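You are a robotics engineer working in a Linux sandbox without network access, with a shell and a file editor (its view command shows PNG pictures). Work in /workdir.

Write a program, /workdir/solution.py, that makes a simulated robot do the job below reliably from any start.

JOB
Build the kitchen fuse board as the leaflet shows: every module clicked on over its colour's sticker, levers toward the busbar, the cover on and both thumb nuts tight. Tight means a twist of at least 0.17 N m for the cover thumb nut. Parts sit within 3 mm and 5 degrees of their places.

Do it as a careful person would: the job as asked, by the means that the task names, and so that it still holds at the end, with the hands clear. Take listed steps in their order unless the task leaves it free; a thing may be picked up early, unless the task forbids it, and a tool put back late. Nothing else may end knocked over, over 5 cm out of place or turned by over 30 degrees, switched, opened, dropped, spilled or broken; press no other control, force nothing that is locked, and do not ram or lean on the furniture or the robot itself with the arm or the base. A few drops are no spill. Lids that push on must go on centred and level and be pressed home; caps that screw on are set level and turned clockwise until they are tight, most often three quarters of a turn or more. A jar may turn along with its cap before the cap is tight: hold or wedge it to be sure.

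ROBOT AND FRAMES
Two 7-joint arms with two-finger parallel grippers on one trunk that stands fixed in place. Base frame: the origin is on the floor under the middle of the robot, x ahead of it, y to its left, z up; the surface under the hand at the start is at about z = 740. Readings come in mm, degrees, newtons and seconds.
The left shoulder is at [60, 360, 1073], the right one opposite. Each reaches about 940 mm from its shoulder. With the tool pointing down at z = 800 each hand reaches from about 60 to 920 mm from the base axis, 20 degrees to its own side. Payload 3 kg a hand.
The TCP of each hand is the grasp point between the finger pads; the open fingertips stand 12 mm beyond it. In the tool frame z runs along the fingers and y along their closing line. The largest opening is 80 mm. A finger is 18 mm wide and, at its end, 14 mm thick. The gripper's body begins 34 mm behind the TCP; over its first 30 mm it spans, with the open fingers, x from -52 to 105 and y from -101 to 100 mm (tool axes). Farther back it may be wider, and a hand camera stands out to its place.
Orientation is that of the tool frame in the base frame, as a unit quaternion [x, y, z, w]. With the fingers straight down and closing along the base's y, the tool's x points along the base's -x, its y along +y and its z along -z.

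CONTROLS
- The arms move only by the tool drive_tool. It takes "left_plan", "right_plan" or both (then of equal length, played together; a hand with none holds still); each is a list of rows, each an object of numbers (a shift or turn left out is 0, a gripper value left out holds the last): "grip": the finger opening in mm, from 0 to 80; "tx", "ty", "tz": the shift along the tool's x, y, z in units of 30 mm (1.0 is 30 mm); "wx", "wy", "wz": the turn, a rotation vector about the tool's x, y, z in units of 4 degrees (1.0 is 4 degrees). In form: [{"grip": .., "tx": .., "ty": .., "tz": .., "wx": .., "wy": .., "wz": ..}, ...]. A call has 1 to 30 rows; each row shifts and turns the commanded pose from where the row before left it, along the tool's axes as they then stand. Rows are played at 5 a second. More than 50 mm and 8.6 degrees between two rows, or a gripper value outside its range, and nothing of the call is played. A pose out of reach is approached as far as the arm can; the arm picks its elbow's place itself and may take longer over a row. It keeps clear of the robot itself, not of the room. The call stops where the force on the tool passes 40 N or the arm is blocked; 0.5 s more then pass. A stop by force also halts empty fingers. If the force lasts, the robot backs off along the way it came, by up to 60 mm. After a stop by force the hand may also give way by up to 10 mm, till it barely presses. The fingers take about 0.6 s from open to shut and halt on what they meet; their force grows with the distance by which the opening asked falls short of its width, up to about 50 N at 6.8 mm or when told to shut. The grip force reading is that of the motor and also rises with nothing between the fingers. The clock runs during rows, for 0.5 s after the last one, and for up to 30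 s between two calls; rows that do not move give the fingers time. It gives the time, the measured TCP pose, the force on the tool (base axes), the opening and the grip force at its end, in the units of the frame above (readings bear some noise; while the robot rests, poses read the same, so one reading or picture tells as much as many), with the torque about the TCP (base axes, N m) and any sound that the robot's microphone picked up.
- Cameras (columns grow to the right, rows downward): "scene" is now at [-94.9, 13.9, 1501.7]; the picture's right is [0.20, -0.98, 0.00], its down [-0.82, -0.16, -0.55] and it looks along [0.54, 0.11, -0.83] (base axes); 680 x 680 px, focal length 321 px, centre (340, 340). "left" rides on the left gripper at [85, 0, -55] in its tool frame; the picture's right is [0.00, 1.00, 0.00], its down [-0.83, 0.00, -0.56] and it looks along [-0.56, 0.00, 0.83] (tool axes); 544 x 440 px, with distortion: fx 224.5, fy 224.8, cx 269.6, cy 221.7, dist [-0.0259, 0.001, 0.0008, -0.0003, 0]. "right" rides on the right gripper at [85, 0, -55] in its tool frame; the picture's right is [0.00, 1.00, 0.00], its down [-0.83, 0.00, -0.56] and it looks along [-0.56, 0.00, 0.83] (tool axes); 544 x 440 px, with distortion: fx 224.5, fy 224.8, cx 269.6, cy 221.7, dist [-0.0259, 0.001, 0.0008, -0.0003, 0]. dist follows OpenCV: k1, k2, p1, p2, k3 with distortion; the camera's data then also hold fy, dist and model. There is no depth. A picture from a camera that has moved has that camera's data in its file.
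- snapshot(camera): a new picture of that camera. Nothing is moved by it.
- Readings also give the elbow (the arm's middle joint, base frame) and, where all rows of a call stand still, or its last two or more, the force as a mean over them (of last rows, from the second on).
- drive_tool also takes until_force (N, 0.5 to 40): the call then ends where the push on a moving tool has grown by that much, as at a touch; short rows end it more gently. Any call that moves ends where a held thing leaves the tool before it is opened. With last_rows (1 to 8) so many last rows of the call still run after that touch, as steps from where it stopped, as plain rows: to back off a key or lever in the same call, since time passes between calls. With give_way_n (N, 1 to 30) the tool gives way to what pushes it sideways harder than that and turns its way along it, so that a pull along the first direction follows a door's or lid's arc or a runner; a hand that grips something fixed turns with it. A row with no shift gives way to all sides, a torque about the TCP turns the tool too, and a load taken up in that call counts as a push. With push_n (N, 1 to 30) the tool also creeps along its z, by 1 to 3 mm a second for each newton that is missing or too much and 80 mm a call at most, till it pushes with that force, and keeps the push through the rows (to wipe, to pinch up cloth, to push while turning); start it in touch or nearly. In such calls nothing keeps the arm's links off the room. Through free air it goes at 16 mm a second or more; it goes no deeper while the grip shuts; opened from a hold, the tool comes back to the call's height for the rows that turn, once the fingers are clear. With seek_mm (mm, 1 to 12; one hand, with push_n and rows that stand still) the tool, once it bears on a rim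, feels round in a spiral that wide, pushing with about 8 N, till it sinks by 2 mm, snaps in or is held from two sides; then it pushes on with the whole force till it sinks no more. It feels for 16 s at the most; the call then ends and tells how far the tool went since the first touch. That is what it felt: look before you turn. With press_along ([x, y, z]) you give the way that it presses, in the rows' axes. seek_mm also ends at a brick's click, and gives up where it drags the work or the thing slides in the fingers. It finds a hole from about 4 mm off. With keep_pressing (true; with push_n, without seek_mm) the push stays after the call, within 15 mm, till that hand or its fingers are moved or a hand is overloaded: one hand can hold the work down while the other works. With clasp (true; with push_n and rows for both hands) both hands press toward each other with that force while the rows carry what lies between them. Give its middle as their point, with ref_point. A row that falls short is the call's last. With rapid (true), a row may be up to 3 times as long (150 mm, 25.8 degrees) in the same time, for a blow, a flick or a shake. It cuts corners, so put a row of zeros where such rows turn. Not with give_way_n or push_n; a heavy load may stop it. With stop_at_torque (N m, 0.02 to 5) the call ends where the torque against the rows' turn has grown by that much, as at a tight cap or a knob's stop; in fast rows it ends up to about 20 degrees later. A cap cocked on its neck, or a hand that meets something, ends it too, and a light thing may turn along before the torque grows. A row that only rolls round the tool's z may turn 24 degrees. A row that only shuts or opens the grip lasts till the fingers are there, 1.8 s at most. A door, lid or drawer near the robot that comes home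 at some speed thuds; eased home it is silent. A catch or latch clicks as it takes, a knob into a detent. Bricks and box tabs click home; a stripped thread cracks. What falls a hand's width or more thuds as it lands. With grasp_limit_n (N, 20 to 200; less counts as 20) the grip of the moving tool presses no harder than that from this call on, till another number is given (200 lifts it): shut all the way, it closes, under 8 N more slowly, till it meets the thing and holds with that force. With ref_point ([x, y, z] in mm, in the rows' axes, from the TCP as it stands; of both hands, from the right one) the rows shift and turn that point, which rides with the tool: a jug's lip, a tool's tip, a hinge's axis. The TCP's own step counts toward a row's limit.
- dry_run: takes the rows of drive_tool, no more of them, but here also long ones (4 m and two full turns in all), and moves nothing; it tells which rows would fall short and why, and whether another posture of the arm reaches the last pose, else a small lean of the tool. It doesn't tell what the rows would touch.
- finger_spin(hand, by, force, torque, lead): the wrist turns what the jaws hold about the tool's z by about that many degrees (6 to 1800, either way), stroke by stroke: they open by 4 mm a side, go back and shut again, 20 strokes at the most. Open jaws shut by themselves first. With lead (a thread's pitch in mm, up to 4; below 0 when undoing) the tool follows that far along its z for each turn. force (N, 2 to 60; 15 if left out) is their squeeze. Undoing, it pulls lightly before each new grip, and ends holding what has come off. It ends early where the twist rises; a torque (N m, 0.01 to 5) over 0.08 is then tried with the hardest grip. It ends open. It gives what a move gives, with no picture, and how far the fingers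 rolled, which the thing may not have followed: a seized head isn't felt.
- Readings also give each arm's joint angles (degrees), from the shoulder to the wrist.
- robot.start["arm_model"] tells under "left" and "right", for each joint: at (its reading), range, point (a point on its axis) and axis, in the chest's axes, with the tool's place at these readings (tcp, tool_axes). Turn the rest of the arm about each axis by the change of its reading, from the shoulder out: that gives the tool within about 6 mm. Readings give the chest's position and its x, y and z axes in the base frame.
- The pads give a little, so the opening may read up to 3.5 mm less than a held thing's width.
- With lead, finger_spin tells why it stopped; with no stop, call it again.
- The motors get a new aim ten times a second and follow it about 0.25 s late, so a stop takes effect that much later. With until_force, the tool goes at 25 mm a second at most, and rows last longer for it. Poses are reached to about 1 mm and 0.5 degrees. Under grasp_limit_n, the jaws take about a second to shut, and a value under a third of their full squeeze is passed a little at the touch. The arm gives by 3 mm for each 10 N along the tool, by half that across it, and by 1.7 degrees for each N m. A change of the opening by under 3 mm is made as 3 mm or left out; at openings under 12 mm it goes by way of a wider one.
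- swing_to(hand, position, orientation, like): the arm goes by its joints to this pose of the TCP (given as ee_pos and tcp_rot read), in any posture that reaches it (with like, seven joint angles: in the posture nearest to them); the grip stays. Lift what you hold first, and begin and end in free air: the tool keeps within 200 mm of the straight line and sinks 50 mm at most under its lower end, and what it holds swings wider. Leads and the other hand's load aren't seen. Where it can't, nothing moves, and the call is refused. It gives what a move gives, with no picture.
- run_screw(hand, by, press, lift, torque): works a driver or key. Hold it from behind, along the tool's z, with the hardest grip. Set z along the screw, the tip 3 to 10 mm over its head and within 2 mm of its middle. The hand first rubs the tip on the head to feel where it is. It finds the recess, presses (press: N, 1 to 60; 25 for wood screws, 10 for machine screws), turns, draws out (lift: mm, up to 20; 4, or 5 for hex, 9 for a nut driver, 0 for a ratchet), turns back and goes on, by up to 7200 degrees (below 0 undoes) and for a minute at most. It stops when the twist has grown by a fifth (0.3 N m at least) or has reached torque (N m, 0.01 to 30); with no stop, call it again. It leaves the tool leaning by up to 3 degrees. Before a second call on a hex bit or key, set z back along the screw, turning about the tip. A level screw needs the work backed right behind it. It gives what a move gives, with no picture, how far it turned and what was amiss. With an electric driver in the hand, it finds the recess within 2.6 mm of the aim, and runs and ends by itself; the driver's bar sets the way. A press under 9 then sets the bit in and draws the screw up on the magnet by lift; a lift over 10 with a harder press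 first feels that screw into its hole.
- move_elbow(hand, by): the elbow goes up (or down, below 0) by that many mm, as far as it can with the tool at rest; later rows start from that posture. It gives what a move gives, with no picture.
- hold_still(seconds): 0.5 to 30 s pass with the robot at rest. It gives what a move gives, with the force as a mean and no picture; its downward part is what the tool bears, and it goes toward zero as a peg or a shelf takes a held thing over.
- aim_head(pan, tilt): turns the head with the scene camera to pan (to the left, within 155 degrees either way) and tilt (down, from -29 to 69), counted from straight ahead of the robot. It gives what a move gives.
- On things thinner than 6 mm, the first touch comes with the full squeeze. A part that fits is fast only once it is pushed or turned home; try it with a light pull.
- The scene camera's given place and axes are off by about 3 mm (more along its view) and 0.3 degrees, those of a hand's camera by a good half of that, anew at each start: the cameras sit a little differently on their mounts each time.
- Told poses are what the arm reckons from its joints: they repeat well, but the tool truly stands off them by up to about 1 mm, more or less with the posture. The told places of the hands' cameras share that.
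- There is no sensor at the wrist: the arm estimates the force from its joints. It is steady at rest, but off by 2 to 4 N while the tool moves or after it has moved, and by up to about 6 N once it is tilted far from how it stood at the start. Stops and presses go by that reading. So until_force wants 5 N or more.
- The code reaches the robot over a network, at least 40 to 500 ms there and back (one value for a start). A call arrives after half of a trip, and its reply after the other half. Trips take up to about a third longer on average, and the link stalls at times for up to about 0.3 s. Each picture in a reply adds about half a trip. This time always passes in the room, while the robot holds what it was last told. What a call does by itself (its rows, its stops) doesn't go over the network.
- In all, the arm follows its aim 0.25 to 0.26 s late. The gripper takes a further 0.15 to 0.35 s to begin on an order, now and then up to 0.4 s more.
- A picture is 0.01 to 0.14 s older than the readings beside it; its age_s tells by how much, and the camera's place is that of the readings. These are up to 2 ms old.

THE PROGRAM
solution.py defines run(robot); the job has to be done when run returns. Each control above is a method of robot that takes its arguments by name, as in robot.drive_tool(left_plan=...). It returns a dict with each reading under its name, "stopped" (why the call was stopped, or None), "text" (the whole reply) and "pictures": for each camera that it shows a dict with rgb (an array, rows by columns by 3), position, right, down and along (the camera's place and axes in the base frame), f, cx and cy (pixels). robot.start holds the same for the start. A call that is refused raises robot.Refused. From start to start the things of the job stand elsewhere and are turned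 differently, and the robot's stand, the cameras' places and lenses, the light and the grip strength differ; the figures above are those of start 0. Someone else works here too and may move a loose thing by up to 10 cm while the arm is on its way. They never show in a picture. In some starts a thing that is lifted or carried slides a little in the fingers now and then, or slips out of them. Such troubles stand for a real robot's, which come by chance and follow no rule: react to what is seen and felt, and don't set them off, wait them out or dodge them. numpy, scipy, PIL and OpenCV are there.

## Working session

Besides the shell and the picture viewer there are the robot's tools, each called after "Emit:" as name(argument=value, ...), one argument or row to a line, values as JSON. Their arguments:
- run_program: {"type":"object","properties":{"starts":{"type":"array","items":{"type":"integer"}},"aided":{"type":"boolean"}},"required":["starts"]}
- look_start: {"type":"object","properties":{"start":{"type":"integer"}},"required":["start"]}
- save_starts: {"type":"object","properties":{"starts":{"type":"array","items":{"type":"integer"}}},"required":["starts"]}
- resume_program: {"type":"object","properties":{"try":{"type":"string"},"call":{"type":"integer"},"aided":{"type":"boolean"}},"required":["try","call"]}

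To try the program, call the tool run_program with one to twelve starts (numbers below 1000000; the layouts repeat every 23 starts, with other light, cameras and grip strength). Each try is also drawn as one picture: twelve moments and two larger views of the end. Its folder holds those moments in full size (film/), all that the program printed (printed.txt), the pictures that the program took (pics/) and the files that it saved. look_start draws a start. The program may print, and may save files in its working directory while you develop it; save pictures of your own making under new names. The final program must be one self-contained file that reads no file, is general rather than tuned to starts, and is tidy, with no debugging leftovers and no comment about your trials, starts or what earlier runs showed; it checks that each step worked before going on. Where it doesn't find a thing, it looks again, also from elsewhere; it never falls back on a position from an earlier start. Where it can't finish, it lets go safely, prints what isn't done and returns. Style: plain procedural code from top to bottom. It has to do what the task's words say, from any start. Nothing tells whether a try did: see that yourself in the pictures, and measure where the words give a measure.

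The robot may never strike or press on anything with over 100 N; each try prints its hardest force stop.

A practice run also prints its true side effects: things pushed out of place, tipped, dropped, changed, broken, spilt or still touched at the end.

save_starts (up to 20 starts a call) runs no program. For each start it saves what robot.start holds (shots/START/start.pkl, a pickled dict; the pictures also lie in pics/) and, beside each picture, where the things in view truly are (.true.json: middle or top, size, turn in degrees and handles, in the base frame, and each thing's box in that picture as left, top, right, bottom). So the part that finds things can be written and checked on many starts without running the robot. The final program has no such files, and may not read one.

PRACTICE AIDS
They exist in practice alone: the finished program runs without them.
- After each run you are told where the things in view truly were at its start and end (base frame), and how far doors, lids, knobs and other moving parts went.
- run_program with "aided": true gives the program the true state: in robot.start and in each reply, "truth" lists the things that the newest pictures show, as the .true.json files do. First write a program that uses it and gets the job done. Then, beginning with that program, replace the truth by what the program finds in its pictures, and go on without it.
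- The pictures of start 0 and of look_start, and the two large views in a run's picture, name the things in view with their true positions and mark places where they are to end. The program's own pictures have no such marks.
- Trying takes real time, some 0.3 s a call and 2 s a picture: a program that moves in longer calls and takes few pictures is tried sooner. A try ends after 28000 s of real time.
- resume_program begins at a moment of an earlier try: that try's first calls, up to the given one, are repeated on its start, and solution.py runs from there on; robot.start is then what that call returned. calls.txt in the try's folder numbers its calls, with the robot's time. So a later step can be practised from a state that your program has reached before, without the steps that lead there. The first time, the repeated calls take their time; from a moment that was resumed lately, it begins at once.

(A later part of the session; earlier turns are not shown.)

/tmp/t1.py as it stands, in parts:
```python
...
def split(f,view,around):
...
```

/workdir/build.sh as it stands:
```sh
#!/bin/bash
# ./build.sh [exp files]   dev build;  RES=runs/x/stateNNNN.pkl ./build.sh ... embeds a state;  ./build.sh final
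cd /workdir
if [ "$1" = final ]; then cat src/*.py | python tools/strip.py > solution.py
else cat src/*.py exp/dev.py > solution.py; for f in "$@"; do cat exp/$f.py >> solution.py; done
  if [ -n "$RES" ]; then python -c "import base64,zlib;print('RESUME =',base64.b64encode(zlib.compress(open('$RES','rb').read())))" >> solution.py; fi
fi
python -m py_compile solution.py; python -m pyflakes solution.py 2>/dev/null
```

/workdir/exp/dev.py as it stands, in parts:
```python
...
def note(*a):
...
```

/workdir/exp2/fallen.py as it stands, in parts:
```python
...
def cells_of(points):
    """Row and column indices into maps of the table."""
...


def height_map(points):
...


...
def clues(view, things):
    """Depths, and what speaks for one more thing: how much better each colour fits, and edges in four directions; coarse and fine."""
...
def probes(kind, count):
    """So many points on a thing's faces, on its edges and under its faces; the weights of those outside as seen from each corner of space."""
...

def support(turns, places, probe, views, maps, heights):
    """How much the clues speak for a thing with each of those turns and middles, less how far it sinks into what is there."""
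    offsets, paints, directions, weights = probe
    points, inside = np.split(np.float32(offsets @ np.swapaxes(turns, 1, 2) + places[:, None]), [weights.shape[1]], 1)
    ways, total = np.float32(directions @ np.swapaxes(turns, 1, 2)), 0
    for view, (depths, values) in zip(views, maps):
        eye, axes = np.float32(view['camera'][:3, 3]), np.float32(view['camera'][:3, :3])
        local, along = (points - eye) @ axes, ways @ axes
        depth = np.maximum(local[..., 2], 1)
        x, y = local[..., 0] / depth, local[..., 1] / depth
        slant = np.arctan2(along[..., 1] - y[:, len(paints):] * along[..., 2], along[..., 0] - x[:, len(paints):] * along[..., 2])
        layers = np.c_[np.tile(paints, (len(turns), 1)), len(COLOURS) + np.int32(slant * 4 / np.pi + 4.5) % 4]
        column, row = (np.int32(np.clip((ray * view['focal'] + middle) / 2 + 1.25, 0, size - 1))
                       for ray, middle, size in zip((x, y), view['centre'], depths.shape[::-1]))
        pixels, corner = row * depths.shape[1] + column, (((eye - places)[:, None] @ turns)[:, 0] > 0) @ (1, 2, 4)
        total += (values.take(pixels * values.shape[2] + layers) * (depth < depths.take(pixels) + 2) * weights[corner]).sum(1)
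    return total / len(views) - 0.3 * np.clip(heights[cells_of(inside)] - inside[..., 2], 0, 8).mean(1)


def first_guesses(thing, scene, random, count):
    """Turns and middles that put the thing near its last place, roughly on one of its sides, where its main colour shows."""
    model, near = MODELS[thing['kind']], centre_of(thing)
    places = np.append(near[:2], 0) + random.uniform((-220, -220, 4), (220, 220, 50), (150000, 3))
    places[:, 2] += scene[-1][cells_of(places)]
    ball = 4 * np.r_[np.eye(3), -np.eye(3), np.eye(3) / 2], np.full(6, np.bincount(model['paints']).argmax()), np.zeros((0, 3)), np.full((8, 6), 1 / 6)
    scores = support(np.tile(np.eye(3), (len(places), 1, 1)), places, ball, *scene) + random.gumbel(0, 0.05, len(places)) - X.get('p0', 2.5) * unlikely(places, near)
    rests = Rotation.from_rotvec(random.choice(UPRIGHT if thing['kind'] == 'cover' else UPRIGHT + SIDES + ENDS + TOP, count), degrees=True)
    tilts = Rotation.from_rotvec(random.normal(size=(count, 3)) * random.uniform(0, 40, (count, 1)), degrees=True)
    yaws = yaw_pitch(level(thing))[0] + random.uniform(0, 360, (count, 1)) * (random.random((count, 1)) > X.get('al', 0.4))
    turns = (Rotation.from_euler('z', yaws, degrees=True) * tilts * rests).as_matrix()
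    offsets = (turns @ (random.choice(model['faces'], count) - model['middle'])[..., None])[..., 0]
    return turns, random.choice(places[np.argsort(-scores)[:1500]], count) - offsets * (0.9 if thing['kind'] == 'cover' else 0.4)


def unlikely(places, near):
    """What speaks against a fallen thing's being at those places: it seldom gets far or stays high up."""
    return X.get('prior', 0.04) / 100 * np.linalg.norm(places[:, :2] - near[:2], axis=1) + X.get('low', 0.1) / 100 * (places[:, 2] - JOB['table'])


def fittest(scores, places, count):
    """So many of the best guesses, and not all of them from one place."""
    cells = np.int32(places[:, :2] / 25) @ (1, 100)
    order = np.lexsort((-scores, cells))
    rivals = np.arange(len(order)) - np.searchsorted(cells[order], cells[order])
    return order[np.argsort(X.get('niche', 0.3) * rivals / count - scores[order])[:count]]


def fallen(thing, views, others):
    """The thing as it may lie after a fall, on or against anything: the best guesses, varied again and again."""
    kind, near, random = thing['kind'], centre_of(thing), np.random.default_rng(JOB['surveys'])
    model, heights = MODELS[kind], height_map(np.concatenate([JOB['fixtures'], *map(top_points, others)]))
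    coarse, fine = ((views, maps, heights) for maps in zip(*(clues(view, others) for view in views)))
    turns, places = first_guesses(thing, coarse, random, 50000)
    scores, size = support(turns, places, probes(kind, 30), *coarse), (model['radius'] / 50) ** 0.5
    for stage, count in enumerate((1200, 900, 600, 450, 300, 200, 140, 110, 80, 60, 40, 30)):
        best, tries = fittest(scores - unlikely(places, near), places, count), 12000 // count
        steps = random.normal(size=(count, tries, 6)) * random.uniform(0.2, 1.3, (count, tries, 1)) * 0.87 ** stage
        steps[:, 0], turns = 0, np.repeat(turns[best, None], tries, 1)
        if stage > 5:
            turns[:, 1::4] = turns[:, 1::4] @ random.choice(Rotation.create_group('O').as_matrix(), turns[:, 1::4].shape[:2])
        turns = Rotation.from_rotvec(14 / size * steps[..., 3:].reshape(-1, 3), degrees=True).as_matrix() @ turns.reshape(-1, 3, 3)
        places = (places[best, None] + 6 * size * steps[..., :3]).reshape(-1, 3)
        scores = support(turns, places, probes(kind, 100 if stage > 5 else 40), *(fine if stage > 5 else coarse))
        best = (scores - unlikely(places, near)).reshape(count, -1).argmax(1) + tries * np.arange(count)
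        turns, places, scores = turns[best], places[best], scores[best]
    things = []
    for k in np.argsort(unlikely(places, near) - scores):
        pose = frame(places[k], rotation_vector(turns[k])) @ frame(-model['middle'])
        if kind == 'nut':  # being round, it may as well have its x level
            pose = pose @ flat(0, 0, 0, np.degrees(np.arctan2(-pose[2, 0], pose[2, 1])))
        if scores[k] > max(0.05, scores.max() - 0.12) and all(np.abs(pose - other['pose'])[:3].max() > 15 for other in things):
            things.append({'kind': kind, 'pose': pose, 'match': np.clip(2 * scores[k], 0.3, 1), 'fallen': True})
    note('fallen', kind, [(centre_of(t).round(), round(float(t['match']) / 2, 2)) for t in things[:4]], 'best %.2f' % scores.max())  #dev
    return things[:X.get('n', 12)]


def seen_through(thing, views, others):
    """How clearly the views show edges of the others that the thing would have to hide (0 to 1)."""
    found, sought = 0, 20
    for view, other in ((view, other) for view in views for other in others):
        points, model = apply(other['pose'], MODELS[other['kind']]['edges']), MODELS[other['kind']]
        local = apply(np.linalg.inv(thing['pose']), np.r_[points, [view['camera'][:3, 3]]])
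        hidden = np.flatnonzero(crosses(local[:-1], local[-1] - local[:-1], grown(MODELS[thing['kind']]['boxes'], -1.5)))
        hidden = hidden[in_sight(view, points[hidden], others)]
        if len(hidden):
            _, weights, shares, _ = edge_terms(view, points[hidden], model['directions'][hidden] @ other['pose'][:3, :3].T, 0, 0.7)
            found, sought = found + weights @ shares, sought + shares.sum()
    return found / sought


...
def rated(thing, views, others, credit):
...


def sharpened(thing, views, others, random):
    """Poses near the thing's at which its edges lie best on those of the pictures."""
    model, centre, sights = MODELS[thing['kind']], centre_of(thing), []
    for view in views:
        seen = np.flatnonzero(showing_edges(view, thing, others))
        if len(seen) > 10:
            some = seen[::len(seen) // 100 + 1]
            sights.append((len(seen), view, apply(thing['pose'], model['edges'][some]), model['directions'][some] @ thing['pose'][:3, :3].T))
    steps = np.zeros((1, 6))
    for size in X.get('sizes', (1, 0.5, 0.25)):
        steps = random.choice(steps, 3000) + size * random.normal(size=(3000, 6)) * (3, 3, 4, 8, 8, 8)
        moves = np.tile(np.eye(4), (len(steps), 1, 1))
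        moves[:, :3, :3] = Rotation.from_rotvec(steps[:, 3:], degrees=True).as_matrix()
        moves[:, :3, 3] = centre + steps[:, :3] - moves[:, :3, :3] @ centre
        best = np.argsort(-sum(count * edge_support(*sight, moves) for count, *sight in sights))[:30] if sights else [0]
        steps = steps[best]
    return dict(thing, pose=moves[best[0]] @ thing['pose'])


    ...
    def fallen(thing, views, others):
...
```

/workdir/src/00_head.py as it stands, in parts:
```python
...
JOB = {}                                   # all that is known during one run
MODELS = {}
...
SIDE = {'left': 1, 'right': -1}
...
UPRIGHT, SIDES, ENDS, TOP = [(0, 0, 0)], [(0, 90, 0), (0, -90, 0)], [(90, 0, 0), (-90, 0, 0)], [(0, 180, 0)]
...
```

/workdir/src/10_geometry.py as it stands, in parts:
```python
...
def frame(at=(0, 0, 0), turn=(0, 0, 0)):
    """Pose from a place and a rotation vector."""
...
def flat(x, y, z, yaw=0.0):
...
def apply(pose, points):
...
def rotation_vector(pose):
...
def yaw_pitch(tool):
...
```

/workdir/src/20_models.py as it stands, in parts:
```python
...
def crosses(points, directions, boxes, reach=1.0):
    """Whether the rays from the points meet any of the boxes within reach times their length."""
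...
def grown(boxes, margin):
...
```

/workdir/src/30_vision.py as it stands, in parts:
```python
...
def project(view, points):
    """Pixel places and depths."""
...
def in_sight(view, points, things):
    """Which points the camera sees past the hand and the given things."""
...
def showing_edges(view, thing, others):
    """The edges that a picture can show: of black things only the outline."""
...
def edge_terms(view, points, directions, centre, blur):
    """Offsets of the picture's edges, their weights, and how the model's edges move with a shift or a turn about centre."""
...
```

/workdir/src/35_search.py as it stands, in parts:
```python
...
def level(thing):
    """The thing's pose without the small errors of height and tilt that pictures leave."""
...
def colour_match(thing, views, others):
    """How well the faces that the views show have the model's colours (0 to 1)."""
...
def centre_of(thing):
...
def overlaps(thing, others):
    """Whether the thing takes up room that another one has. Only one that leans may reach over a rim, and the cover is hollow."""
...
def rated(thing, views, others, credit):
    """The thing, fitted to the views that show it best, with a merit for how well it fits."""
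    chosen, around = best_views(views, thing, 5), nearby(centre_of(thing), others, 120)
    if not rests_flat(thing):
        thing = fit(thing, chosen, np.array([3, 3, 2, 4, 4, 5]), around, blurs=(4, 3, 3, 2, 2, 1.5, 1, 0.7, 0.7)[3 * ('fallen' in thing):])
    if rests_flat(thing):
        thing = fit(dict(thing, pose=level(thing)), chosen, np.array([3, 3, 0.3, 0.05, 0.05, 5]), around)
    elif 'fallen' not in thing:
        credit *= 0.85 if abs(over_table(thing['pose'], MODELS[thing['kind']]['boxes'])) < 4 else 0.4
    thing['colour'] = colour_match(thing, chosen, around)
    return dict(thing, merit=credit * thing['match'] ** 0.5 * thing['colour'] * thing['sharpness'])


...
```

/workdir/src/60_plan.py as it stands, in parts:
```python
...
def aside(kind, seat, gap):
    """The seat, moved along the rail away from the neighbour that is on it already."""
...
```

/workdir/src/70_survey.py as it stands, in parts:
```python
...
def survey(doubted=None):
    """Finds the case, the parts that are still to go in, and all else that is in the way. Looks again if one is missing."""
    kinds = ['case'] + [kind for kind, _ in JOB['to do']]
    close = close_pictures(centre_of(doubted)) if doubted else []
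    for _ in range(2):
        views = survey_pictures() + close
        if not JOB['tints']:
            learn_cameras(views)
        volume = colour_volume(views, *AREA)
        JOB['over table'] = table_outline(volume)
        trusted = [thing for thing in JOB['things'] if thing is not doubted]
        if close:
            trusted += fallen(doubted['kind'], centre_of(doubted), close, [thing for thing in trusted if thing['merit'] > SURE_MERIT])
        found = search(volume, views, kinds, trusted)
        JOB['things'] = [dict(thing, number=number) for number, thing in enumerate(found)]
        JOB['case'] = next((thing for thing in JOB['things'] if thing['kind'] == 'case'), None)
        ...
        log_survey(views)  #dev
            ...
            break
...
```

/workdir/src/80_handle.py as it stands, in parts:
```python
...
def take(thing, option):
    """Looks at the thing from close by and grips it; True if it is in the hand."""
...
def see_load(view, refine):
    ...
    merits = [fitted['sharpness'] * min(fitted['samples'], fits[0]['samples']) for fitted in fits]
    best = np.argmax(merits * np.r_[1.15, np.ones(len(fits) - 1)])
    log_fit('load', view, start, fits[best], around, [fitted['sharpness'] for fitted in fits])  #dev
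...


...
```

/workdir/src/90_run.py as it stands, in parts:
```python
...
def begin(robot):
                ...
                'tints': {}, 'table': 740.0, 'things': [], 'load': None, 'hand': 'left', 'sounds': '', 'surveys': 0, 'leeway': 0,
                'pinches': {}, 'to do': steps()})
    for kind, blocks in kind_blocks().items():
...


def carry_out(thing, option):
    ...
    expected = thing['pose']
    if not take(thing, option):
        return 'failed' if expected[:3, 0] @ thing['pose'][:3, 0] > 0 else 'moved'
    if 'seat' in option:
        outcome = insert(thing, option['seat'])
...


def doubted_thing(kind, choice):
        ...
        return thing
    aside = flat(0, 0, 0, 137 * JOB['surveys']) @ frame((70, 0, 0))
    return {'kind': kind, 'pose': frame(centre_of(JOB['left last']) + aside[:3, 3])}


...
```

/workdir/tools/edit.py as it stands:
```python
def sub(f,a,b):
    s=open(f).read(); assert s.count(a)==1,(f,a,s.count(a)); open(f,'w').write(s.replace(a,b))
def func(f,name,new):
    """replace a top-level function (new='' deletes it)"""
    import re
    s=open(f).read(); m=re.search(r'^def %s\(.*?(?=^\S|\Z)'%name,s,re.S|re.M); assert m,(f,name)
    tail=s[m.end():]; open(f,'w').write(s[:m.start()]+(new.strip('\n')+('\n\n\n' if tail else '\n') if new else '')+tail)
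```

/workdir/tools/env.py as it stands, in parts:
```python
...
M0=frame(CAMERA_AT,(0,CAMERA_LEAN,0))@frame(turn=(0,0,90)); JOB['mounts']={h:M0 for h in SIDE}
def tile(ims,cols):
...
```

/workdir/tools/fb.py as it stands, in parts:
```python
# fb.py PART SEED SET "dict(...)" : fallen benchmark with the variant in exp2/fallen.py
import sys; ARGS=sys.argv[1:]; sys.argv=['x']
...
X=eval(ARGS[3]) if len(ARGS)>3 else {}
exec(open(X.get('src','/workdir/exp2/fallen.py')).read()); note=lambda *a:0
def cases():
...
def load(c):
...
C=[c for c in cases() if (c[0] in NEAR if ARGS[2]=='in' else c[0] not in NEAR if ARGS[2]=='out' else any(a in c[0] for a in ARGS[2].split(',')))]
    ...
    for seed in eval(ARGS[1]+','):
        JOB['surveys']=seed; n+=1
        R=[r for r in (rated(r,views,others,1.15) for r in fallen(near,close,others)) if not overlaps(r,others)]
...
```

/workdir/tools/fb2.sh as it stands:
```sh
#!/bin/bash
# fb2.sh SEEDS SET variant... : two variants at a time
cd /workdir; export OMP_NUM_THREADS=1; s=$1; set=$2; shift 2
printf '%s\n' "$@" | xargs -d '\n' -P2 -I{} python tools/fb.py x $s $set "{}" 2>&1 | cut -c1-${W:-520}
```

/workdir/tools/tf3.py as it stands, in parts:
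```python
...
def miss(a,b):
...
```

```bash
cd /workdir; export OMP_NUM_THREADS=1; python - <<'E'
s=open('exp2/fallen.py').read()
s=s.replace("""        scores = support(turns, places, probes(kind, 100 if stage > 5 else 40), *(fine if stage > 5 else coarse))
""","""        scores = support(turns, places, probes(kind, 100 if stage > 5 else 40), *(fine if stage > 5 else coarse))
        scores += X.get('same', 0) * np.clip(((turns * level(thing)[:3, :3]).sum((1, 2)) - 2.6) / 0.4, 0, 1)
""")
s=s.replace("""        turns = Rotation.from_rotvec(14 / size""","""        if X.get('back'):
            turns[:, 2::6] = level(thing)[:3, :3]
        turns = Rotation.from_rotvec(14 / size""")
open('exp2/fallen.py','w').write(s)
E
time W=900 tools/fb2.sh 1,2,3 4082_1,35_1152,29_0976 "dict(same=0.03,back=1)" "dict(same=0.03,back=1,pol=4)"
```

```text
{'same': 0.03, 'back': 1} 7 of 12 18s each; 29_0976 end s s0.18 m0.11 d61 e62; 29_0976 end s s0.16 m0.13 d60 e61; 35_1152 end s s0.19 m0.10 d7 e32; 35_1152 end s s0.18 m0.10 d7 e31; 35_1152 end s s0.19 m0.09 d7 e31 [(0.13, 0.1), (0.24, 0.11), (0.25, 0.11), (0.24, 0.08)]
{'same': 0.03, 'back': 1, 'pol': 4} 6 of 12 21s each; 29_0976 end s s0.18 m0.11 d61 e62; 29_0976 end s s0.16 m0.18 d53 e53; 29_0976 end s s0.16 m0.15 d59 e63; 35_1152 end s s0.19 m0.10 d7 e32; 35_1152 end s s0.18 m0.10 d7 e31; 35_1152 end s s0.19 m0.09 d7 e32 [(0.24, 0.11), (0.25, 0.11), (0.24, 0.08), (0.32, 0.11)]
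real	4m9.587s
user	7m12.581s
sys	0m26.062s
```

```bash
cd /workdir; export OMP_NUM_THREADS=1; cat > tools/fshow.py <<'E'
import sys; A=sys.argv[1:]; sys.argv=['x','x','1',A[0],A[2]]
exec(open('/workdir/tools/fb.py').read().split('ok=n=0')[0])
kind,near,close,views,others,true=load(C[0][1])
JOB['surveys']=int(A[1])
case=next(t for t in others if t['kind']=='case'); inv=np.linalg.inv(case['pose'])
print('near',apply(inv,[centre_of(near)])[0].round(),rotation_vector(inv@near['pose']).round(), len(close))
R=[rated(r,views,others,1.15) for r in fallen(near,close,others)+[dict(true,kind=kind,fallen=True,match=0.3)]]
for r in R: print(apply(inv,[centre_of(r)])[0].round(),rotation_vector(inv@r['pose']).round(),'s%.2f m%.2f sh%.2f c%.2f e%.0f'%(r['match']/2,r['merit'],r['sharpness'],r['colour'],miss(r,true)),overlaps(r,others))
best=max(R[:-1],key=lambda r:r['merit']*(not overlaps(r,others)))
tiles=[]
for v in close[:8]:
    im=cv2.resize(v['image'],None,fx=2,fy=2,interpolation=cv2.INTER_CUBIC)
    for t,col in ((best,(255,0,0)),(R[-1],(0,255,0))):
        seen=showing_edges(v,t,others)
        for p in project(v,apply(t['pose'],MODELS[kind]['edges'][seen]))[0]: cv2.circle(im,tuple(int(a) for a in 2*p+0.5),0,col,-1)
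    c=(2*project(v,((centre_of(best)+centre_of(true))/2)[None])[0][0]).astype(int)
    tiles.append(cv2.getRectSubPix(im,(380,380),tuple(map(float,c))))
while len(tiles)<8: tiles.append(tiles[0]*0)
cv2.imwrite('view/a.png',np.vstack([np.hstack(tiles[:4]),np.hstack(tiles[4:])])[...,::-1])
E
python tools/fshow.py 29_0976 1 "dict(same=0.03,back=1)" 2>&1 | tail -16
```

```text
near [-104.    0.  140.] [-0.  0.  0.] 8
[-97. -59.  25.] [ 47.  47. -82.] s0.18 m0.11 sh0.28 c0.81 e62 False
[-97. -63.  26.] [-94. -99. -50.] s0.16 m0.03 sh0.22 c0.82 e72 False
[-90. -56.  24.] [ 108. -108.   31.] s0.16 m0.03 sh0.23 c0.71 e68 False
[-118.   -1.   23.] [-4. -6.  0.] s0.15 m0.09 sh0.32 c0.55 e5 False
[-114.  -36.   32.] [-26.  10.  -2.] s0.15 m0.02 sh0.22 c0.61 e38 False
[-104.   -0.   36.] [-14.  -2.  -4.] s0.15 m0.01 sh0.21 c0.28 e17 False
[-113.   53.   19.] [  0. -17.   0.] s0.15 m0.05 sh0.39 c0.56 e53 False
[-74. -69.  30.] [-38.  16. -91.] s0.15 m0.00 sh0.18 c0.57 e81 False
[-114.   -0.   24.] [ -0. -18.   0.] s0.15 m0.13 sh0.40 c0.56 e0 False
```

View /workdir/view/a.png

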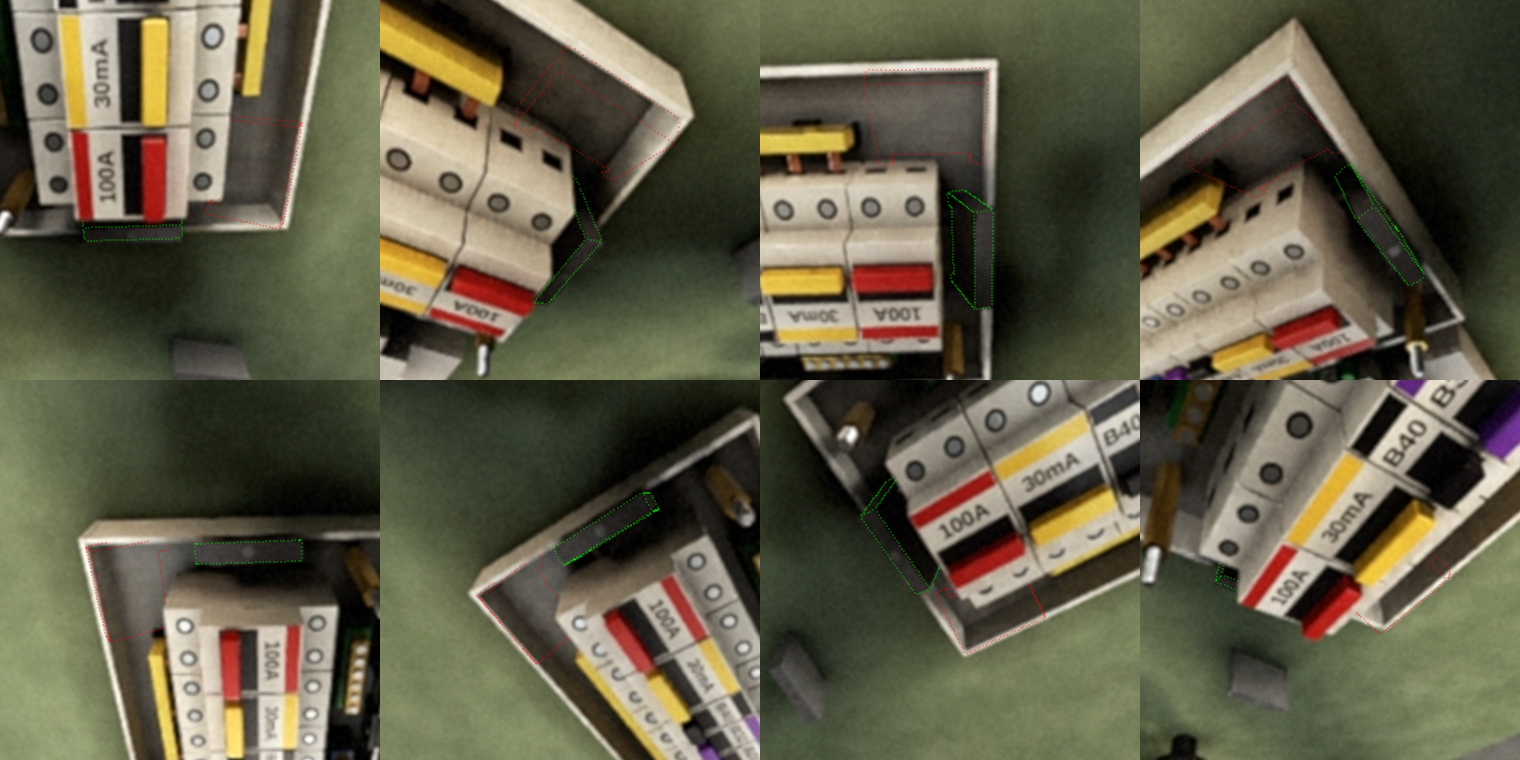

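```bash
cd /workdir; export OMP_NUM_THREADS=1; cp exp2/fallen.py exp2/fallen_a.py; python - <<'E'
s=open('exp2/fallen.py').read()
s=s[:s.index('\n\ndef sharpened')]
a=s.index('def fallen('); b=s.index('def seen_through')
s=s[:a]+'''def varied(turns, places, probe, scene, near, random, spread, flips):
    """Each guess replaced by the best of some variants of it, with their scores. With flips, some get a quarter or half turn."""
    count, tries = len(places), 12000 // len(places) if flips is not None else 100
    steps = random.normal(size=(count, tries, 6)) * random.uniform(0.2, 1.3, (count, tries, 1)) * spread
    steps[:, 0], turns = 0, np.repeat(turns[:, None], tries, 1)
    if flips:
        turns[:, 1::4] = turns[:, 1::4] @ random.choice(Rotation.create_group('O').as_matrix(), turns[:, 1::4].shape[:2])
    turns = Rotation.from_rotvec(steps[..., 3:].reshape(-1, 3), degrees=True).as_matrix() @ turns.reshape(-1, 3, 3)
    places = (places[:, None] + steps[..., :3]).reshape(-1, 3)
    scores = support(turns, places, probe, *scene)
    best = (scores - unlikely(places, near)).reshape(count, -1).argmax(1) + tries * np.arange(count)
    return turns[best], places[best], scores[best]


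def distinct(kind, turns, places, scores, near, count):
    things = []
    for k in np.argsort(unlikely(places, near) - scores):
        pose = frame(places[k], rotation_vector(turns[k])) @ frame(-MODELS[kind]['middle'])
        if kind == 'nut':  # being round, it may as well have its x level
            pose = pose @ flat(0, 0, 0, np.degrees(np.arctan2(-pose[2, 0], pose[2, 1])))
        if scores[k] > max(0.05, scores.max() - 0.12) and all(np.abs(pose - other['pose'])[:3].max() > 15 for other in things):
            things.append({'kind': kind, 'pose': pose, 'match': np.clip(2 * scores[k], 0.3, 1), 'fallen': True})
    return things[:count]


def fallen(thing, views, others):
    """The thing as it may lie after a fall, on or against anything: the best guesses, varied again and again."""
    kind, near, random = thing['kind'], centre_of(thing), np.random.default_rng(JOB['surveys'])
    model, heights = MODELS[kind], height_map(np.concatenate([JOB['fixtures'], *map(top_points, others)]))
    coarse, fine = ((views, maps, heights) for maps in zip(*(clues(view, others) for view in views)))
    turns, places = first_guesses(thing, coarse, random, 50000)
    scores, size = support(turns, places, probes(kind, 30), *coarse), (model['radius'] / 50) ** 0.5
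    spread = np.repeat((6 * size, 14 / size), 3)
    for stage, count in enumerate((1200, 900, 600, 450, 300, 200, 140, 110, 80, 60, 40, 30)):
        best, late = fittest(scores - unlikely(places, near), places, count), stage > 5
        turns, places, scores = varied(turns[best], places[best], probes(kind, 100 if late else 40), fine if late else coarse, near, random, spread * 0.87 ** stage, late)
    things = distinct(kind, turns, places, scores, near, 10)
    for lean in X.get('leans', (0,)):
        p = places
        t = np.tile(level(thing)[:3, :3], (len(places), 1, 1))
        for shrink in (1, 0.5, 0.25):
            t, p, scores = varied(t, p, probes(kind, 100), fine, near, random, spread * shrink * np.repeat((1, lean), 3), False)
        things += distinct(kind, t, p, scores, near, X.get('n2', 3))
    return things


'''+s[b:]
open('exp2/fallen.py','w').write(s)
E
time W=900 tools/fb2.sh 1,2,3 4082_1,35_1152,29_0976 "dict()" "dict(leans=(0,0.5))"
```

```text
{} 9 of 12 23s each; 29_0976 end s s0.18 m0.11 d61 e62; 29_0976 end s s0.18 m0.14 d61 e62; 29_0976 end s s0.15 m0.10 d4 e4 [(0.16, 0.07), (0.16, 0.07), (0.16, 0.05), (0.23, 0.11)]
{'leans': (0, 0.5)} 10 of 12 26s each; 29_0976 end s s0.18 m0.11 d61 e62; 29_0976 end s s0.18 m0.14 d61 e62 [(0.13, 0.09), (0.16, 0.07), (0.16, 0.07), (0.16, 0.05)]
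real	5m10.798s
user	9m0.507s
sys	0m35.411s
```

```bash
cd /workdir; export OMP_NUM_THREADS=1; python - <<'E'
s=open('exp2/fallen.py').read()
s=s[:s.index('def first_guesses')]
s=s.replace('''def support(turns, places, probe, views, maps, heights):
    """How much the clues speak for a thing with each of those turns and middles, less how far it sinks into what is there."""''','''def unlikely(places, near):
    """What speaks against a fallen thing's being at those places: it seldom gets far or stays high up."""
    return 0.0004 * np.linalg.norm(places[:, :2] - near[:2], axis=1) + 0.001 * (places[:, 2] - JOB['table'])


def support(turns, places, probe, views, maps, heights, near):
    """How much speaks for a thing with each of those turns and middles, less how far it sinks into what is there."""''')
s=s.replace("inside[..., 2], 0, 8).mean(1)\n","inside[..., 2], 0, 8).mean(1) - unlikely(places, near)\n")
s+='''def first_guesses(thing, scene, random, count):
    """Turns and middles that put the thing near its last place, roughly on one of its sides, where its main colour shows."""
    model, (heights, near) = MODELS[thing['kind']], scene[2:]
    places = np.append(near[:2], 0) + random.uniform((-220, -220, 4), (220, 220, 50), (150000, 3))
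    places[:, 2] += heights[cells_of(places)]
    ball = 4 * np.r_[np.eye(3), -np.eye(3), np.eye(3) / 2], np.full(6, np.bincount(model['paints']).argmax()), np.zeros((0, 3)), np.full((8, 6), 1 / 6)
    scores = support(np.tile(np.eye(3), (len(places), 1, 1)), places, ball, *scene) - 1.5 * unlikely(places, near) + random.gumbel(0, 0.05, len(places))
    rests = Rotation.from_rotvec(random.choice(UPRIGHT if thing['kind'] == 'cover' else UPRIGHT + SIDES + ENDS + TOP, count), degrees=True)
    tilts = Rotation.from_rotvec(random.normal(size=(count, 3)) * random.uniform(0, 40, (count, 1)), degrees=True)
    yaws = yaw_pitch(level(thing))[0] + random.uniform(0, 360, (count, 1)) * (random.random((count, 1)) > 0.4)
    turns = (Rotation.from_euler('z', yaws, degrees=True) * tilts * rests).as_matrix()
    offsets = (turns @ (random.choice(model['faces'], count) - model['middle'])[..., None])[..., 0]
    return turns, random.choice(places[np.argsort(-scores)[:1500]], count) - offsets * (0.9 if thing['kind'] == 'cover' else 0.4)


def fittest(scores, places, count):
    """So many of the best guesses, and not all of them from one place."""
    cells = np.int32(places[:, :2] / 25) @ (1, 100)
    order = np.lexsort((-scores, cells))
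    rivals = np.arange(len(order)) - np.searchsorted(cells[order], cells[order])
    return order[np.argsort(0.3 * rivals / count - scores[order])[:count]]


def varied(turns, places, probe, scene, random, spread, flips=False):
    """For each guess the best of some variants: turns, middles and scores. With flips, some are put on another side."""
    count, tries = len(places), min(300, 12000 // len(places))
    steps = random.normal(size=(count, tries, 6)) * random.uniform(0.2, 1.3, (count, tries, 1)) * np.repeat(spread, 3)
    steps[:, 0], turns = 0, np.repeat(turns[:, None], tries, 1)
    if flips:
        turns[:, 1::4] = turns[:, 1::4] @ random.choice(Rotation.create_group('O').as_matrix(), turns[:, 1::4].shape[:2])
    turns = Rotation.from_rotvec(steps[..., 3:].reshape(-1, 3), degrees=True).as_matrix() @ turns.reshape(-1, 3, 3)
    places = (places[:, None] + steps[..., :3]).reshape(-1, 3)
    scores = support(turns, places, probe, *scene)
    best = scores.reshape(count, -1).argmax(1) + tries * np.arange(count)
    return turns[best], places[best], scores[best]


def distinct(kind, turns, places, scores):
    """The better guesses as things, the best first and no two alike."""
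    things = []
    for k in np.argsort(-scores):
        pose = frame(places[k], rotation_vector(turns[k])) @ frame(-MODELS[kind]['middle'])
        if kind == 'nut':  # being round, it may as well have its x level
            pose = pose @ flat(0, 0, 0, np.degrees(np.arctan2(-pose[2, 0], pose[2, 1])))
        if scores[k] > max(0, scores.max() - 0.12) and all(np.abs(pose - other['pose'])[:3].max() > 15 for other in things):
            things.append({'kind': kind, 'pose': pose, 'match': np.clip(2 * scores[k] + 0.1, 0.3, 1), 'fallen': True})
    return things


def fallen(thing, views, others):
    """The thing as it may lie after a fall, on or against anything: turned anyhow, or much as it was."""
    kind, random = thing['kind'], np.random.default_rng(JOB['surveys'])
    heights, size = height_map(np.concatenate([JOB['fixtures'], *map(top_points, others)])), (MODELS[kind]['radius'] / 50) ** 0.5
    coarse, fine = ((views, maps, heights, centre_of(thing)) for maps in zip(*(clues(view, others) for view in views)))
    turns, places = first_guesses(thing, coarse, random, 50000)
    scores, spread = support(turns, places, probes(kind, 30), *coarse), np.array([6 * size, 14 / size])
    for stage, count in enumerate((1200, 900, 600, 450, 300, 200, 140, 110, 80, 60, 40, 30)):
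        best, probe, scene = fittest(scores, places, count), probes(kind, 100 if stage > 5 else 40), fine if stage > 5 else coarse
        turns, places, scores = varied(turns[best], places[best], probe, scene, random, spread * 0.87 ** stage, stage > 5)
    things = distinct(kind, turns, places, scores)[:10]
    for leeway in (0, 0.5):
        guesses = np.tile(level(thing)[:3, :3], (len(places), 1, 1)), places
        for share in (1, 0.4):
            guesses = varied(*guesses[:2], probe, fine, random, spread * share * (1, leeway))
        things += distinct(kind, *guesses)[:3]
    note('fallen', kind, [(centre_of(t).round(), round(float(t['match']) / 2, 2)) for t in things[:4]], 'best %.2f' % scores.max())  #dev
    return things


def seen_through(thing, views, others):
    """How clearly the views show edges of the others that the thing would have to hide (0 to 1)."""
    found, sought = 0, 20
    for view, other in ((view, other) for view in views for other in others):
        points, model = apply(other['pose'], MODELS[other['kind']]['edges']), MODELS[other['kind']]
        local = apply(np.linalg.inv(thing['pose']), np.r_[points, [view['camera'][:3, 3]]])
        hidden = np.flatnonzero(crosses(local[:-1], local[-1] - local[:-1], grown(MODELS[thing['kind']]['boxes'], -1.5)))
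        hidden = hidden[in_sight(view, points[hidden], others)]
        if len(hidden):
            _, weights, shares, _ = edge_terms(view, points[hidden], model['directions'][hidden] @ other['pose'][:3, :3].T, 0, 0.7)
            found, sought = found + weights @ shares, sought + shares.sum()
    return found / sought


def credible(thing, views, others):
    """How far a fallen thing is to be believed (0 to 1): it has to hide what is behind it, and not have been reached for in vain."""
    missed = sum(other['kind'] == thing['kind'] and np.abs(other['pose'] - thing['pose'])[:3].max() < 6 for other in JOB['missed'])
    return 0.7 ** missed * max(0, 1 - max(0, seen_through(thing, views, others) - 0.1) / max(thing['sharpness'], 0.01))
'''
open('src/37_fallen.py','w').write(s)
exec(open('tools/edit.py').read())
sub('src/35_search.py',"""    thing['colour'] = colour_match(thing, chosen, around)
""","""    if 'fallen' in thing:
        credit *= credible(thing, chosen, around)
    thing['colour'] = colour_match(thing, chosen, around)
""")
sub('src/70_survey.py',"fallen(doubted['kind'], centre_of(doubted), close,","fallen(doubted, close,")
sub('src/90_run.py',"'pinches': {}, ","'pinches': {}, 'missed': [], ")
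sub('src/80_handle.py',"np.r_[1.15, np.ones(len(fits) - 1)]","np.r_[1.15 if refine else 1.4, np.ones(len(fits) - 1)]")
E
cat exp/dev.py | head -80; cat tools/env.py | head -30; grep -n "failed'\]" src/*.py
```

```text
import json, pickle, time, os
np.set_printoptions(precision=1, suppress=True, linewidth=250)
JOB['calls'] = 0
LOG = open('log.txt', 'w') if os.environ.get('OFFLINE') is None else None
RESUME = None
def note(*a):
    s = '[%d %.0fs] ' % (JOB['calls'], JOB.get('reply', {}).get('t', 0)) + ' '.join(str(x) for x in a)
    if LOG: LOG.write(s + '\n'); LOG.flush()
    else: print(s)
def extra():
    r = JOB['reply']
    return [l[:260] for l in r['text'].split('\n') if l and not l.startswith(('left_', 'right_', 'chest', 'head', 't:', 'left joints', 'right joints', 'stops so far'))]
def log_call(control, arguments):
    JOB['calls'] += 1
    ex = extra()
    if LOG:
        h = JOB['hand']; t = tool_now(h); C = JOB['case']['pose'] if JOB.get('case') else np.eye(4)
        with open('trace.txt', 'a') as f:
            f.write('%d %s %s %s %s F %s T %s op %s %s %s\n' % (JOB['calls'], control[:5], h[0], (np.linalg.inv(C) @ t)[:3, 3], np.round(yaw_pitch(t), 1), force_now(h) @ C[:3, :3],
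                    (100 * np.array(JOB['reply'][h + '_wrist_torque']) @ C[:3, :3]).round(), opening(h), 'STOP' if JOB['reply']['stopped'] else '', [l for l in ex if l.startswith('heard')] or ''))
    ex = [l.split('; the commanded')[0] for l in ex if 'changed by as much as was asked' not in l]
    if ex: note('   !', control, {k: v for k, v in arguments.items() if k in ('until_force', 'push_n', 'seek_mm')} or '', ex)
def shot(name, view, things, others=()):
    s = 2
    im = cv2.resize((255 * (view['image'][:400] / 255) ** .75).astype(np.uint8), None, fx=s, fy=s, interpolation=cv2.INTER_CUBIC)
    for k, t in enumerate(things):
        P = apply(t['pose'], MODELS[t['kind']]['edges'])
        for q in (project(view, P[showing_edges(view, t, others)])[0] + .5) * s - .5:
            cv2.circle(im, (int(q[0] * 16), int(q[1] * 16)), 10, ((255, 0, 0), (0, 255, 255))[k % 2], -1, cv2.LINE_AA, 4)
    cv2.imwrite('v%04d_%s.jpg' % (JOB['calls'], name), im[:, :, ::-1])
def log_fit(tag, view, start, fitted, around, colour):
    ax = view['tool'][:3, :3] if tag == 'load' else np.eye(3)
    note('  fit', tag, start['kind'], 'shift', (centre_of(fitted) - centre_of(start)) @ ax, 'turn', rotation_vector(fitted['pose'] @ np.linalg.inv(start['pose'])) @ ax,
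         'sharp %.2f n %d' % (fitted['sharpness'], fitted['samples']), np.round(colour, 2).tolist() or '')
    cv2.imwrite('i%04d.png' % JOB['calls'], view['image'][:, :, ::-1])
    with open('fits.pkl', 'ab') as f:
        pickle.dump({'call': JOB['calls'], 'tag': tag, 'kind': start['kind'], 'start': start['pose'], 'pose': fitted['pose'], 'left': len(JOB['to do']),
                     'view': {k: view[k] for k in ('focal', 'centre', 'hand', 'gap', 'tool', 'camera')}, 'around': [{'kind': t['kind'], 'pose': t['pose']} for t in around]}, f)
def log_survey(views):
    JOB.pop('debug', None)
    if JOB['surveys'] > 1:
        keep = [dict({k: v[k] for k in ('focal', 'centre', 'hand', 'gap', 'tool', 'camera')}, image=cv2.imencode('.png', v['image'])[1]) for v in views]
        pickle.dump({'views': keep, 'tints': JOB['tints'], 'things': JOB['things'], 'left': len(JOB['to do'])}, open('survey%04d.pkl' % JOB['calls'], 'wb'))
    note('survey:', '; '.join('%s %s %s %.2f' % (t['kind'], centre_of(t)[:2].round().astype(int), ('up' if turn_of(t) in UPRIGHT else turn_of(t)) if rests_flat(t) else 'ASKEW %s' % t['pose'][2, :3].round(2).tolist(), t['merit']) for t in JOB['things']))
    missing = [k for k, _ in JOB['to do']]
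    for t in JOB['things']:
        if t['kind'] in missing: missing.remove(t['kind'])
    if missing: print('survey', JOB['calls'], missing or '', [t['kind'] for t in JOB['things'] if not rests_flat(t)] or '')
def log_choice(kind, choice):
    if not choice: note('=== ', kind, 'NO PLAN'); print(kind, 'NO PLAN'); return
    th, o = choice; a = yaw_pitch(th['pose'] @ o['grasp']); b = yaw_pitch(o['goal'] @ o['grasp'])
    note('=== ', kind, ('' if th['kind'] == kind else 'CLEAR ' + th['kind']) + ('PINCH w%.1f' % o['width'] if 'play' in o else ''), centre_of(th), '%s site %d %s y%d p%d > y%d p%d slack %d worth %.0f' % (o['hand'], o.get('site', 9), o['grasp'][:3, 3].round(1), *np.round(a), *np.round(b), o['gap'] - o['width'], o['worth']), 'SEAT' if 'seat' in o else 'to %s' % o['goal'][:2, 3])
def checkpoint(choice=None):
    state = {k: v for k, v in JOB.items() if k not in ('robot', 'reply')}; state['doubted'] = choice
    pickle.dump(state, open('state%04d.pkl' % JOB['calls'], 'wb'))
    note('checkpoint', JOB['to do'][0][0] if JOB['to do'] else '', 'cpu %.0f' % time.process_time())
def resumed(robot):
    if RESUME is None: return False
    import base64, zlib
    JOB.update(pickle.loads(zlib.decompress(base64.b64decode(RESUME))), robot=robot, reply=robot.start)
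    for kind, blocks in kind_blocks().items(): build_model(kind, blocks)
    done = steps()[:len(steps()) - len(JOB['to do'])]
    for kind, seats in done: add_to_case(kind, seats[0])
    JOB['to do'] = steps()[len(done):]; JOB.setdefault('surveys', 1); JOB.setdefault('failed', []); JOB.setdefault('leeway', 0); JOB.setdefault('pinches', {}); JOB.setdefault('fixtures', JOB['strangers'])
    if JOB.get('doubted'): survey(JOB.pop('doubted'))
    return True
def rep(tag, goal=None):
    h = JOB['hand']; r = JOB['reply']; t = tool_now(h); C = JOB['case']['pose'][:3, :3]
    note('##', tag, 'off', (t[:3, 3] - goal[:3, 3]) @ C, 'turn', rotation_vector(t @ np.linalg.inv(goal)) @ C, 'F', np.array(r[h + '_contact_force']) @ C, 'op', r[h + '_opening'])
SHOTS = []
def log_look(p, hand):
    JOB['calls'] += 1
    if not JOB['tints']:
        SHOTS.append(dict(p, hand=hand, tcp=JOB['reply'][hand + '_ee_pos'], gap=opening(hand)))
        if len(SHOTS) == 2 * len(SURVEY):
            pickle.dump(SHOTS, open('survey.pkl', 'wb')); SHOTS.clear()
import glob,pickle,json,time,sys
import os; os.environ['OFFLINE']='1'
exec(''.join(open(f).read() for f in sorted(glob.glob('/workdir/src/*.py'))+['/workdir/exp/dev.py']))
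np.set_printoptions(precision=2, suppress=True, linewidth=200)
for _k,_b in kind_blocks().items(): build_model(_k,_b)
M0=frame(CAMERA_AT,(0,CAMERA_LEAN,0))@frame(turn=(0,0,90)); JOB['mounts']={h:M0 for h in SIDE}
def tile(ims,cols):
    H=max(i.shape[0] for i in ims);W=max(i.shape[1] for i in ims)
    M=np.zeros(((len(ims)+cols-1)//cols*H,cols*W,3),np.uint8)
    for k,i in enumerate(ims): M[k//cols*H:k//cols*H+i.shape[0],k%cols*W:k%cols*W+i.shape[1]]=i
    return M
def save(f,im): cv2.imwrite(f,np.ascontiguousarray(im[:,:,::-1]))
def draw(view,things,others=(),size=None,scale=2,gamma=.7,pad=10):
    U=[]
    for t in things:
        P=apply(t['pose'],MODELS[t['kind']]['edges']); U.append(project(view,P[in_sight(view,P,[*things,*others])])[0])
    uv=np.concatenate(U) if U else np.zeros((0,2))
    if size and len(uv): lo=uv.min(0)-pad; hi=uv.max(0)+pad; s=size/(hi-lo).max()
    else: lo=np.zeros(2); hi=np.array([544,390.]); s=size/544 if size else scale
    im=cv2.warpAffine((255*(view['image']/255)**gamma).astype(np.uint8),np.array([[s,0,-s*lo[0]],[0,s,-s*lo[1]]]),tuple(((hi-lo)*s).astype(int)),flags=cv2.INTER_CUBIC)
    for k,u in enumerate(U):
        for q in (u-lo)*s: cv2.circle(im,(int(q[0]*16),int(q[1]*16)),10,((255,0,0),(0,255,255),(255,0,255))[k%3],-1,cv2.LINE_AA,4)
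    return im
def survey_views(folder):
    P=pickle.load(open(folder+'/survey.pkl','rb'))
    JOB['mounts']={h:M0 for h in SIDE}
    mk=lambda p:make_view(p,p['hand'],p['tcp'],p['gap'])
    C={h:np.array([calibrate(mk(p)) for p in P if p['hand']==h]) for h in SIDE}
    JOB['mounts']={h:frame(np.median(C[h],0))@M0 for h in SIDE}
    return [mk(p) for p in P],C
src/60_plan.py:179:               for other, pose in JOB['failed'])
src/90_run.py:41:    JOB['failed'], setbacks = [], 0
src/90_run.py:52:            JOB['failed'] += [start] if choice else []
```

```bash
cd /workdir; export OMP_NUM_THREADS=1; python - <<'E'
exec(open('tools/edit.py').read())
sub('src/90_run.py',"""    if not take(thing, option):
        return""","""    if not take(thing, option):
        JOB['missed'].append(dict(thing, pose=expected))
        return""")
sub('src/90_run.py',"""    aside = flat(0, 0, 0, 137 * JOB['surveys']) @ frame((70, 0, 0))
    return {'kind': kind, 'pose': frame(centre_of(JOB['left last']) + aside[:3, 3])}""","""    shift = apply(flat(0, 0, 0, 137 * JOB['surveys']), [(70, 0, 0)])[0]
    return {'kind': kind, 'pose': frame(shift) @ JOB['left last']['pose']}""")
sub('exp/dev.py',"JOB.setdefault('pinches', {});","JOB.setdefault('pinches', {}); JOB.setdefault('missed', []);")
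sub('tools/fb.py',"exec(open(X.get('src','/workdir/exp2/fallen.py')).read()); note","exec(open(X.get('src','/dev/null')).read()); note")
sub('tools/fb.py',"JOB['surveys']=seed;","JOB['surveys']=seed; JOB['missed']=[];")
sub('tools/env.py',"JOB['mounts']={h:M0 for h in SIDE}\ndef tile","JOB['mounts']={h:M0 for h in SIDE}; JOB['missed']=[]\ndef tile")
E
(python tools/fb.py 0 1 in > view/fb0.txt 2>&1 &  python tools/fb.py 1 1 in > view/fb1.txt 2>&1; wait); cut -c1-700 view/fb0.txt view/fb1.txt
```

```text
{} 17 of 18 21s each; 24_0072 gromm s0.41 m0.46 d5 e21 [(0.31, 0.06), (0.28, 0.0), (0.32, 0.0), (0.36, 0.0)]
{} 17 of 18 22s each; 29_0976 end s s0.18 m0.11 d61 e62 [(0.16, 0.07), (0.24, 0.11), (0.28, 0.0), (0.32, 0.0)]
```

```bash
cd /workdir; export OMP_NUM_THREADS=1; (python tools/fb.py x 1 out > view/fb2.txt 2>&1 &) ; ls runs/040_start82/state1[01]*; RES=runs/040_start82/state1098.pkl ./build.sh; ls -la solution.py; grep -n "^109[5-9]\|^1100" runs/040_start82/calls.txt | cut -c1-150
```

```text
runs/040_start82/state1040.pkl
runs/040_start82/state1078.pkl
runs/040_start82/state1098.pkl
runs/040_start82/state1171.pkl
-rw-r--r-- 1 agent agent 185458 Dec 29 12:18 solution.py
1095:1095 1754.0 s drive_tool
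1096:1096 1755.2 s drive_tool
1097:1097 1756.6 s drive_tool
1098:1098 1760.8 s swing_to
1099:1099 1761.8 s drive_tool
1100:1100 1762.2 s snapshot
```

Emit:
resume_program(
  try="runs/040_start82",
  call=1098,
)

```text
start 82: the program ran to its end; ended at 3578 s after 1045 calls; force stops 4, the hardest at 42 N; side effects: none; picture: runs/041_start82/film.png
truly, at the start (base frame, mm): fuse board case middle [570.0, 85.0, 776.0], turned 180.0 degrees; cable entry grommet middle [361.0, -4.0, 751.0], turned -73.0 degrees; cable entry grommet middle [682.0, 224.0, 751.0], turned -16.0 degrees; cable entry grommet middle [387.0, -134.0, 751.0], turned -9.0 degrees; yellow busbar middle [250.0, 254.0, 753.0], turned 62.0 degrees; fuse board cover middle [579.0, -103.0, 754.0], turned 175.0 degrees; red isolator middle [418.0, 272.0, 758.0], turned 88.0 degrees; yellow safety trip middle [244.0, 7.0, 758.0], turned 155.0 degrees; black hob breaker middle [788.0, 106.0, 777.0], turned -164.0 degrees; purple oven breaker middle [905.0, -35.0, 777.0], turned 165.0 degrees; blue worktop breaker middle [414.0, -48.0, 777.0], turned -172.0 degrees; orange washer breaker middle [740.0, 190.0, 777.0], turned 177.0 degrees; pink fridge breaker middle [850.0, 8.0, 777.0], turned 178.0 degrees; green lighting breaker middle [749.0, 9.0, 777.0], turned -178.0 degrees; blanking module middle [781.0, -119.0, 749.0], turned 142.0 degrees; rail end stop middle [825.0, 203.0, 759.0], turned -172.0 degrees
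truly, at the end (base frame, mm): fuse board case middle [570.0, 85.0, 776.0], turned -180.0 degrees; cable entry grommet middle [570.0, 6.0, 758.0], turned -180.0 degrees; cable entry grommet middle [623.0, 7.0, 758.0], turned -180.0 degrees; cable entry grommet middle [518.0, 6.0, 758.0], turned -180.0 degrees; yellow busbar middle [559.0, 134.0, 757.0], turned -180.0 degrees; fuse board cover middle [579.0, -104.0, 754.0], turned 175.0 degrees; red isolator middle [651.0, 86.0, 784.0], turned -179.0 degrees; yellow safety trip middle [615.0, 85.0, 784.0], turned 180.0 degrees; black hob breaker middle [588.0, 85.0, 783.0], turned 180.0 degrees; purple oven breaker middle [570.0, 85.0, 783.0], turned -180.0 degrees; blue worktop breaker middle [552.0, 85.0, 783.0], turned -180.0 degrees; orange washer breaker middle [534.0, 85.0, 783.0], turned -179.0 degrees; pink fridge breaker middle [516.0, 85.0, 784.0], turned -180.0 degrees; green lighting breaker middle [498.0, 85.0, 783.0], turned 180.0 degrees; blanking module middle [480.0, 85.0, 779.0], turned 0.0 degrees; rail end stop middle [449.0, 239.0, 759.0], turned 151.0 degrees
1244 end sto fail; 1347 end sto fail; 1448 end sto fail; 1552 end sto fail; 1655 end sto fail; 1758 end sto fail; 1863 end sto fail; 1961 end sto fail; 2066 end sto fail; 2141 end sto fail; Not done: end stop, cover, nut, nut
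```

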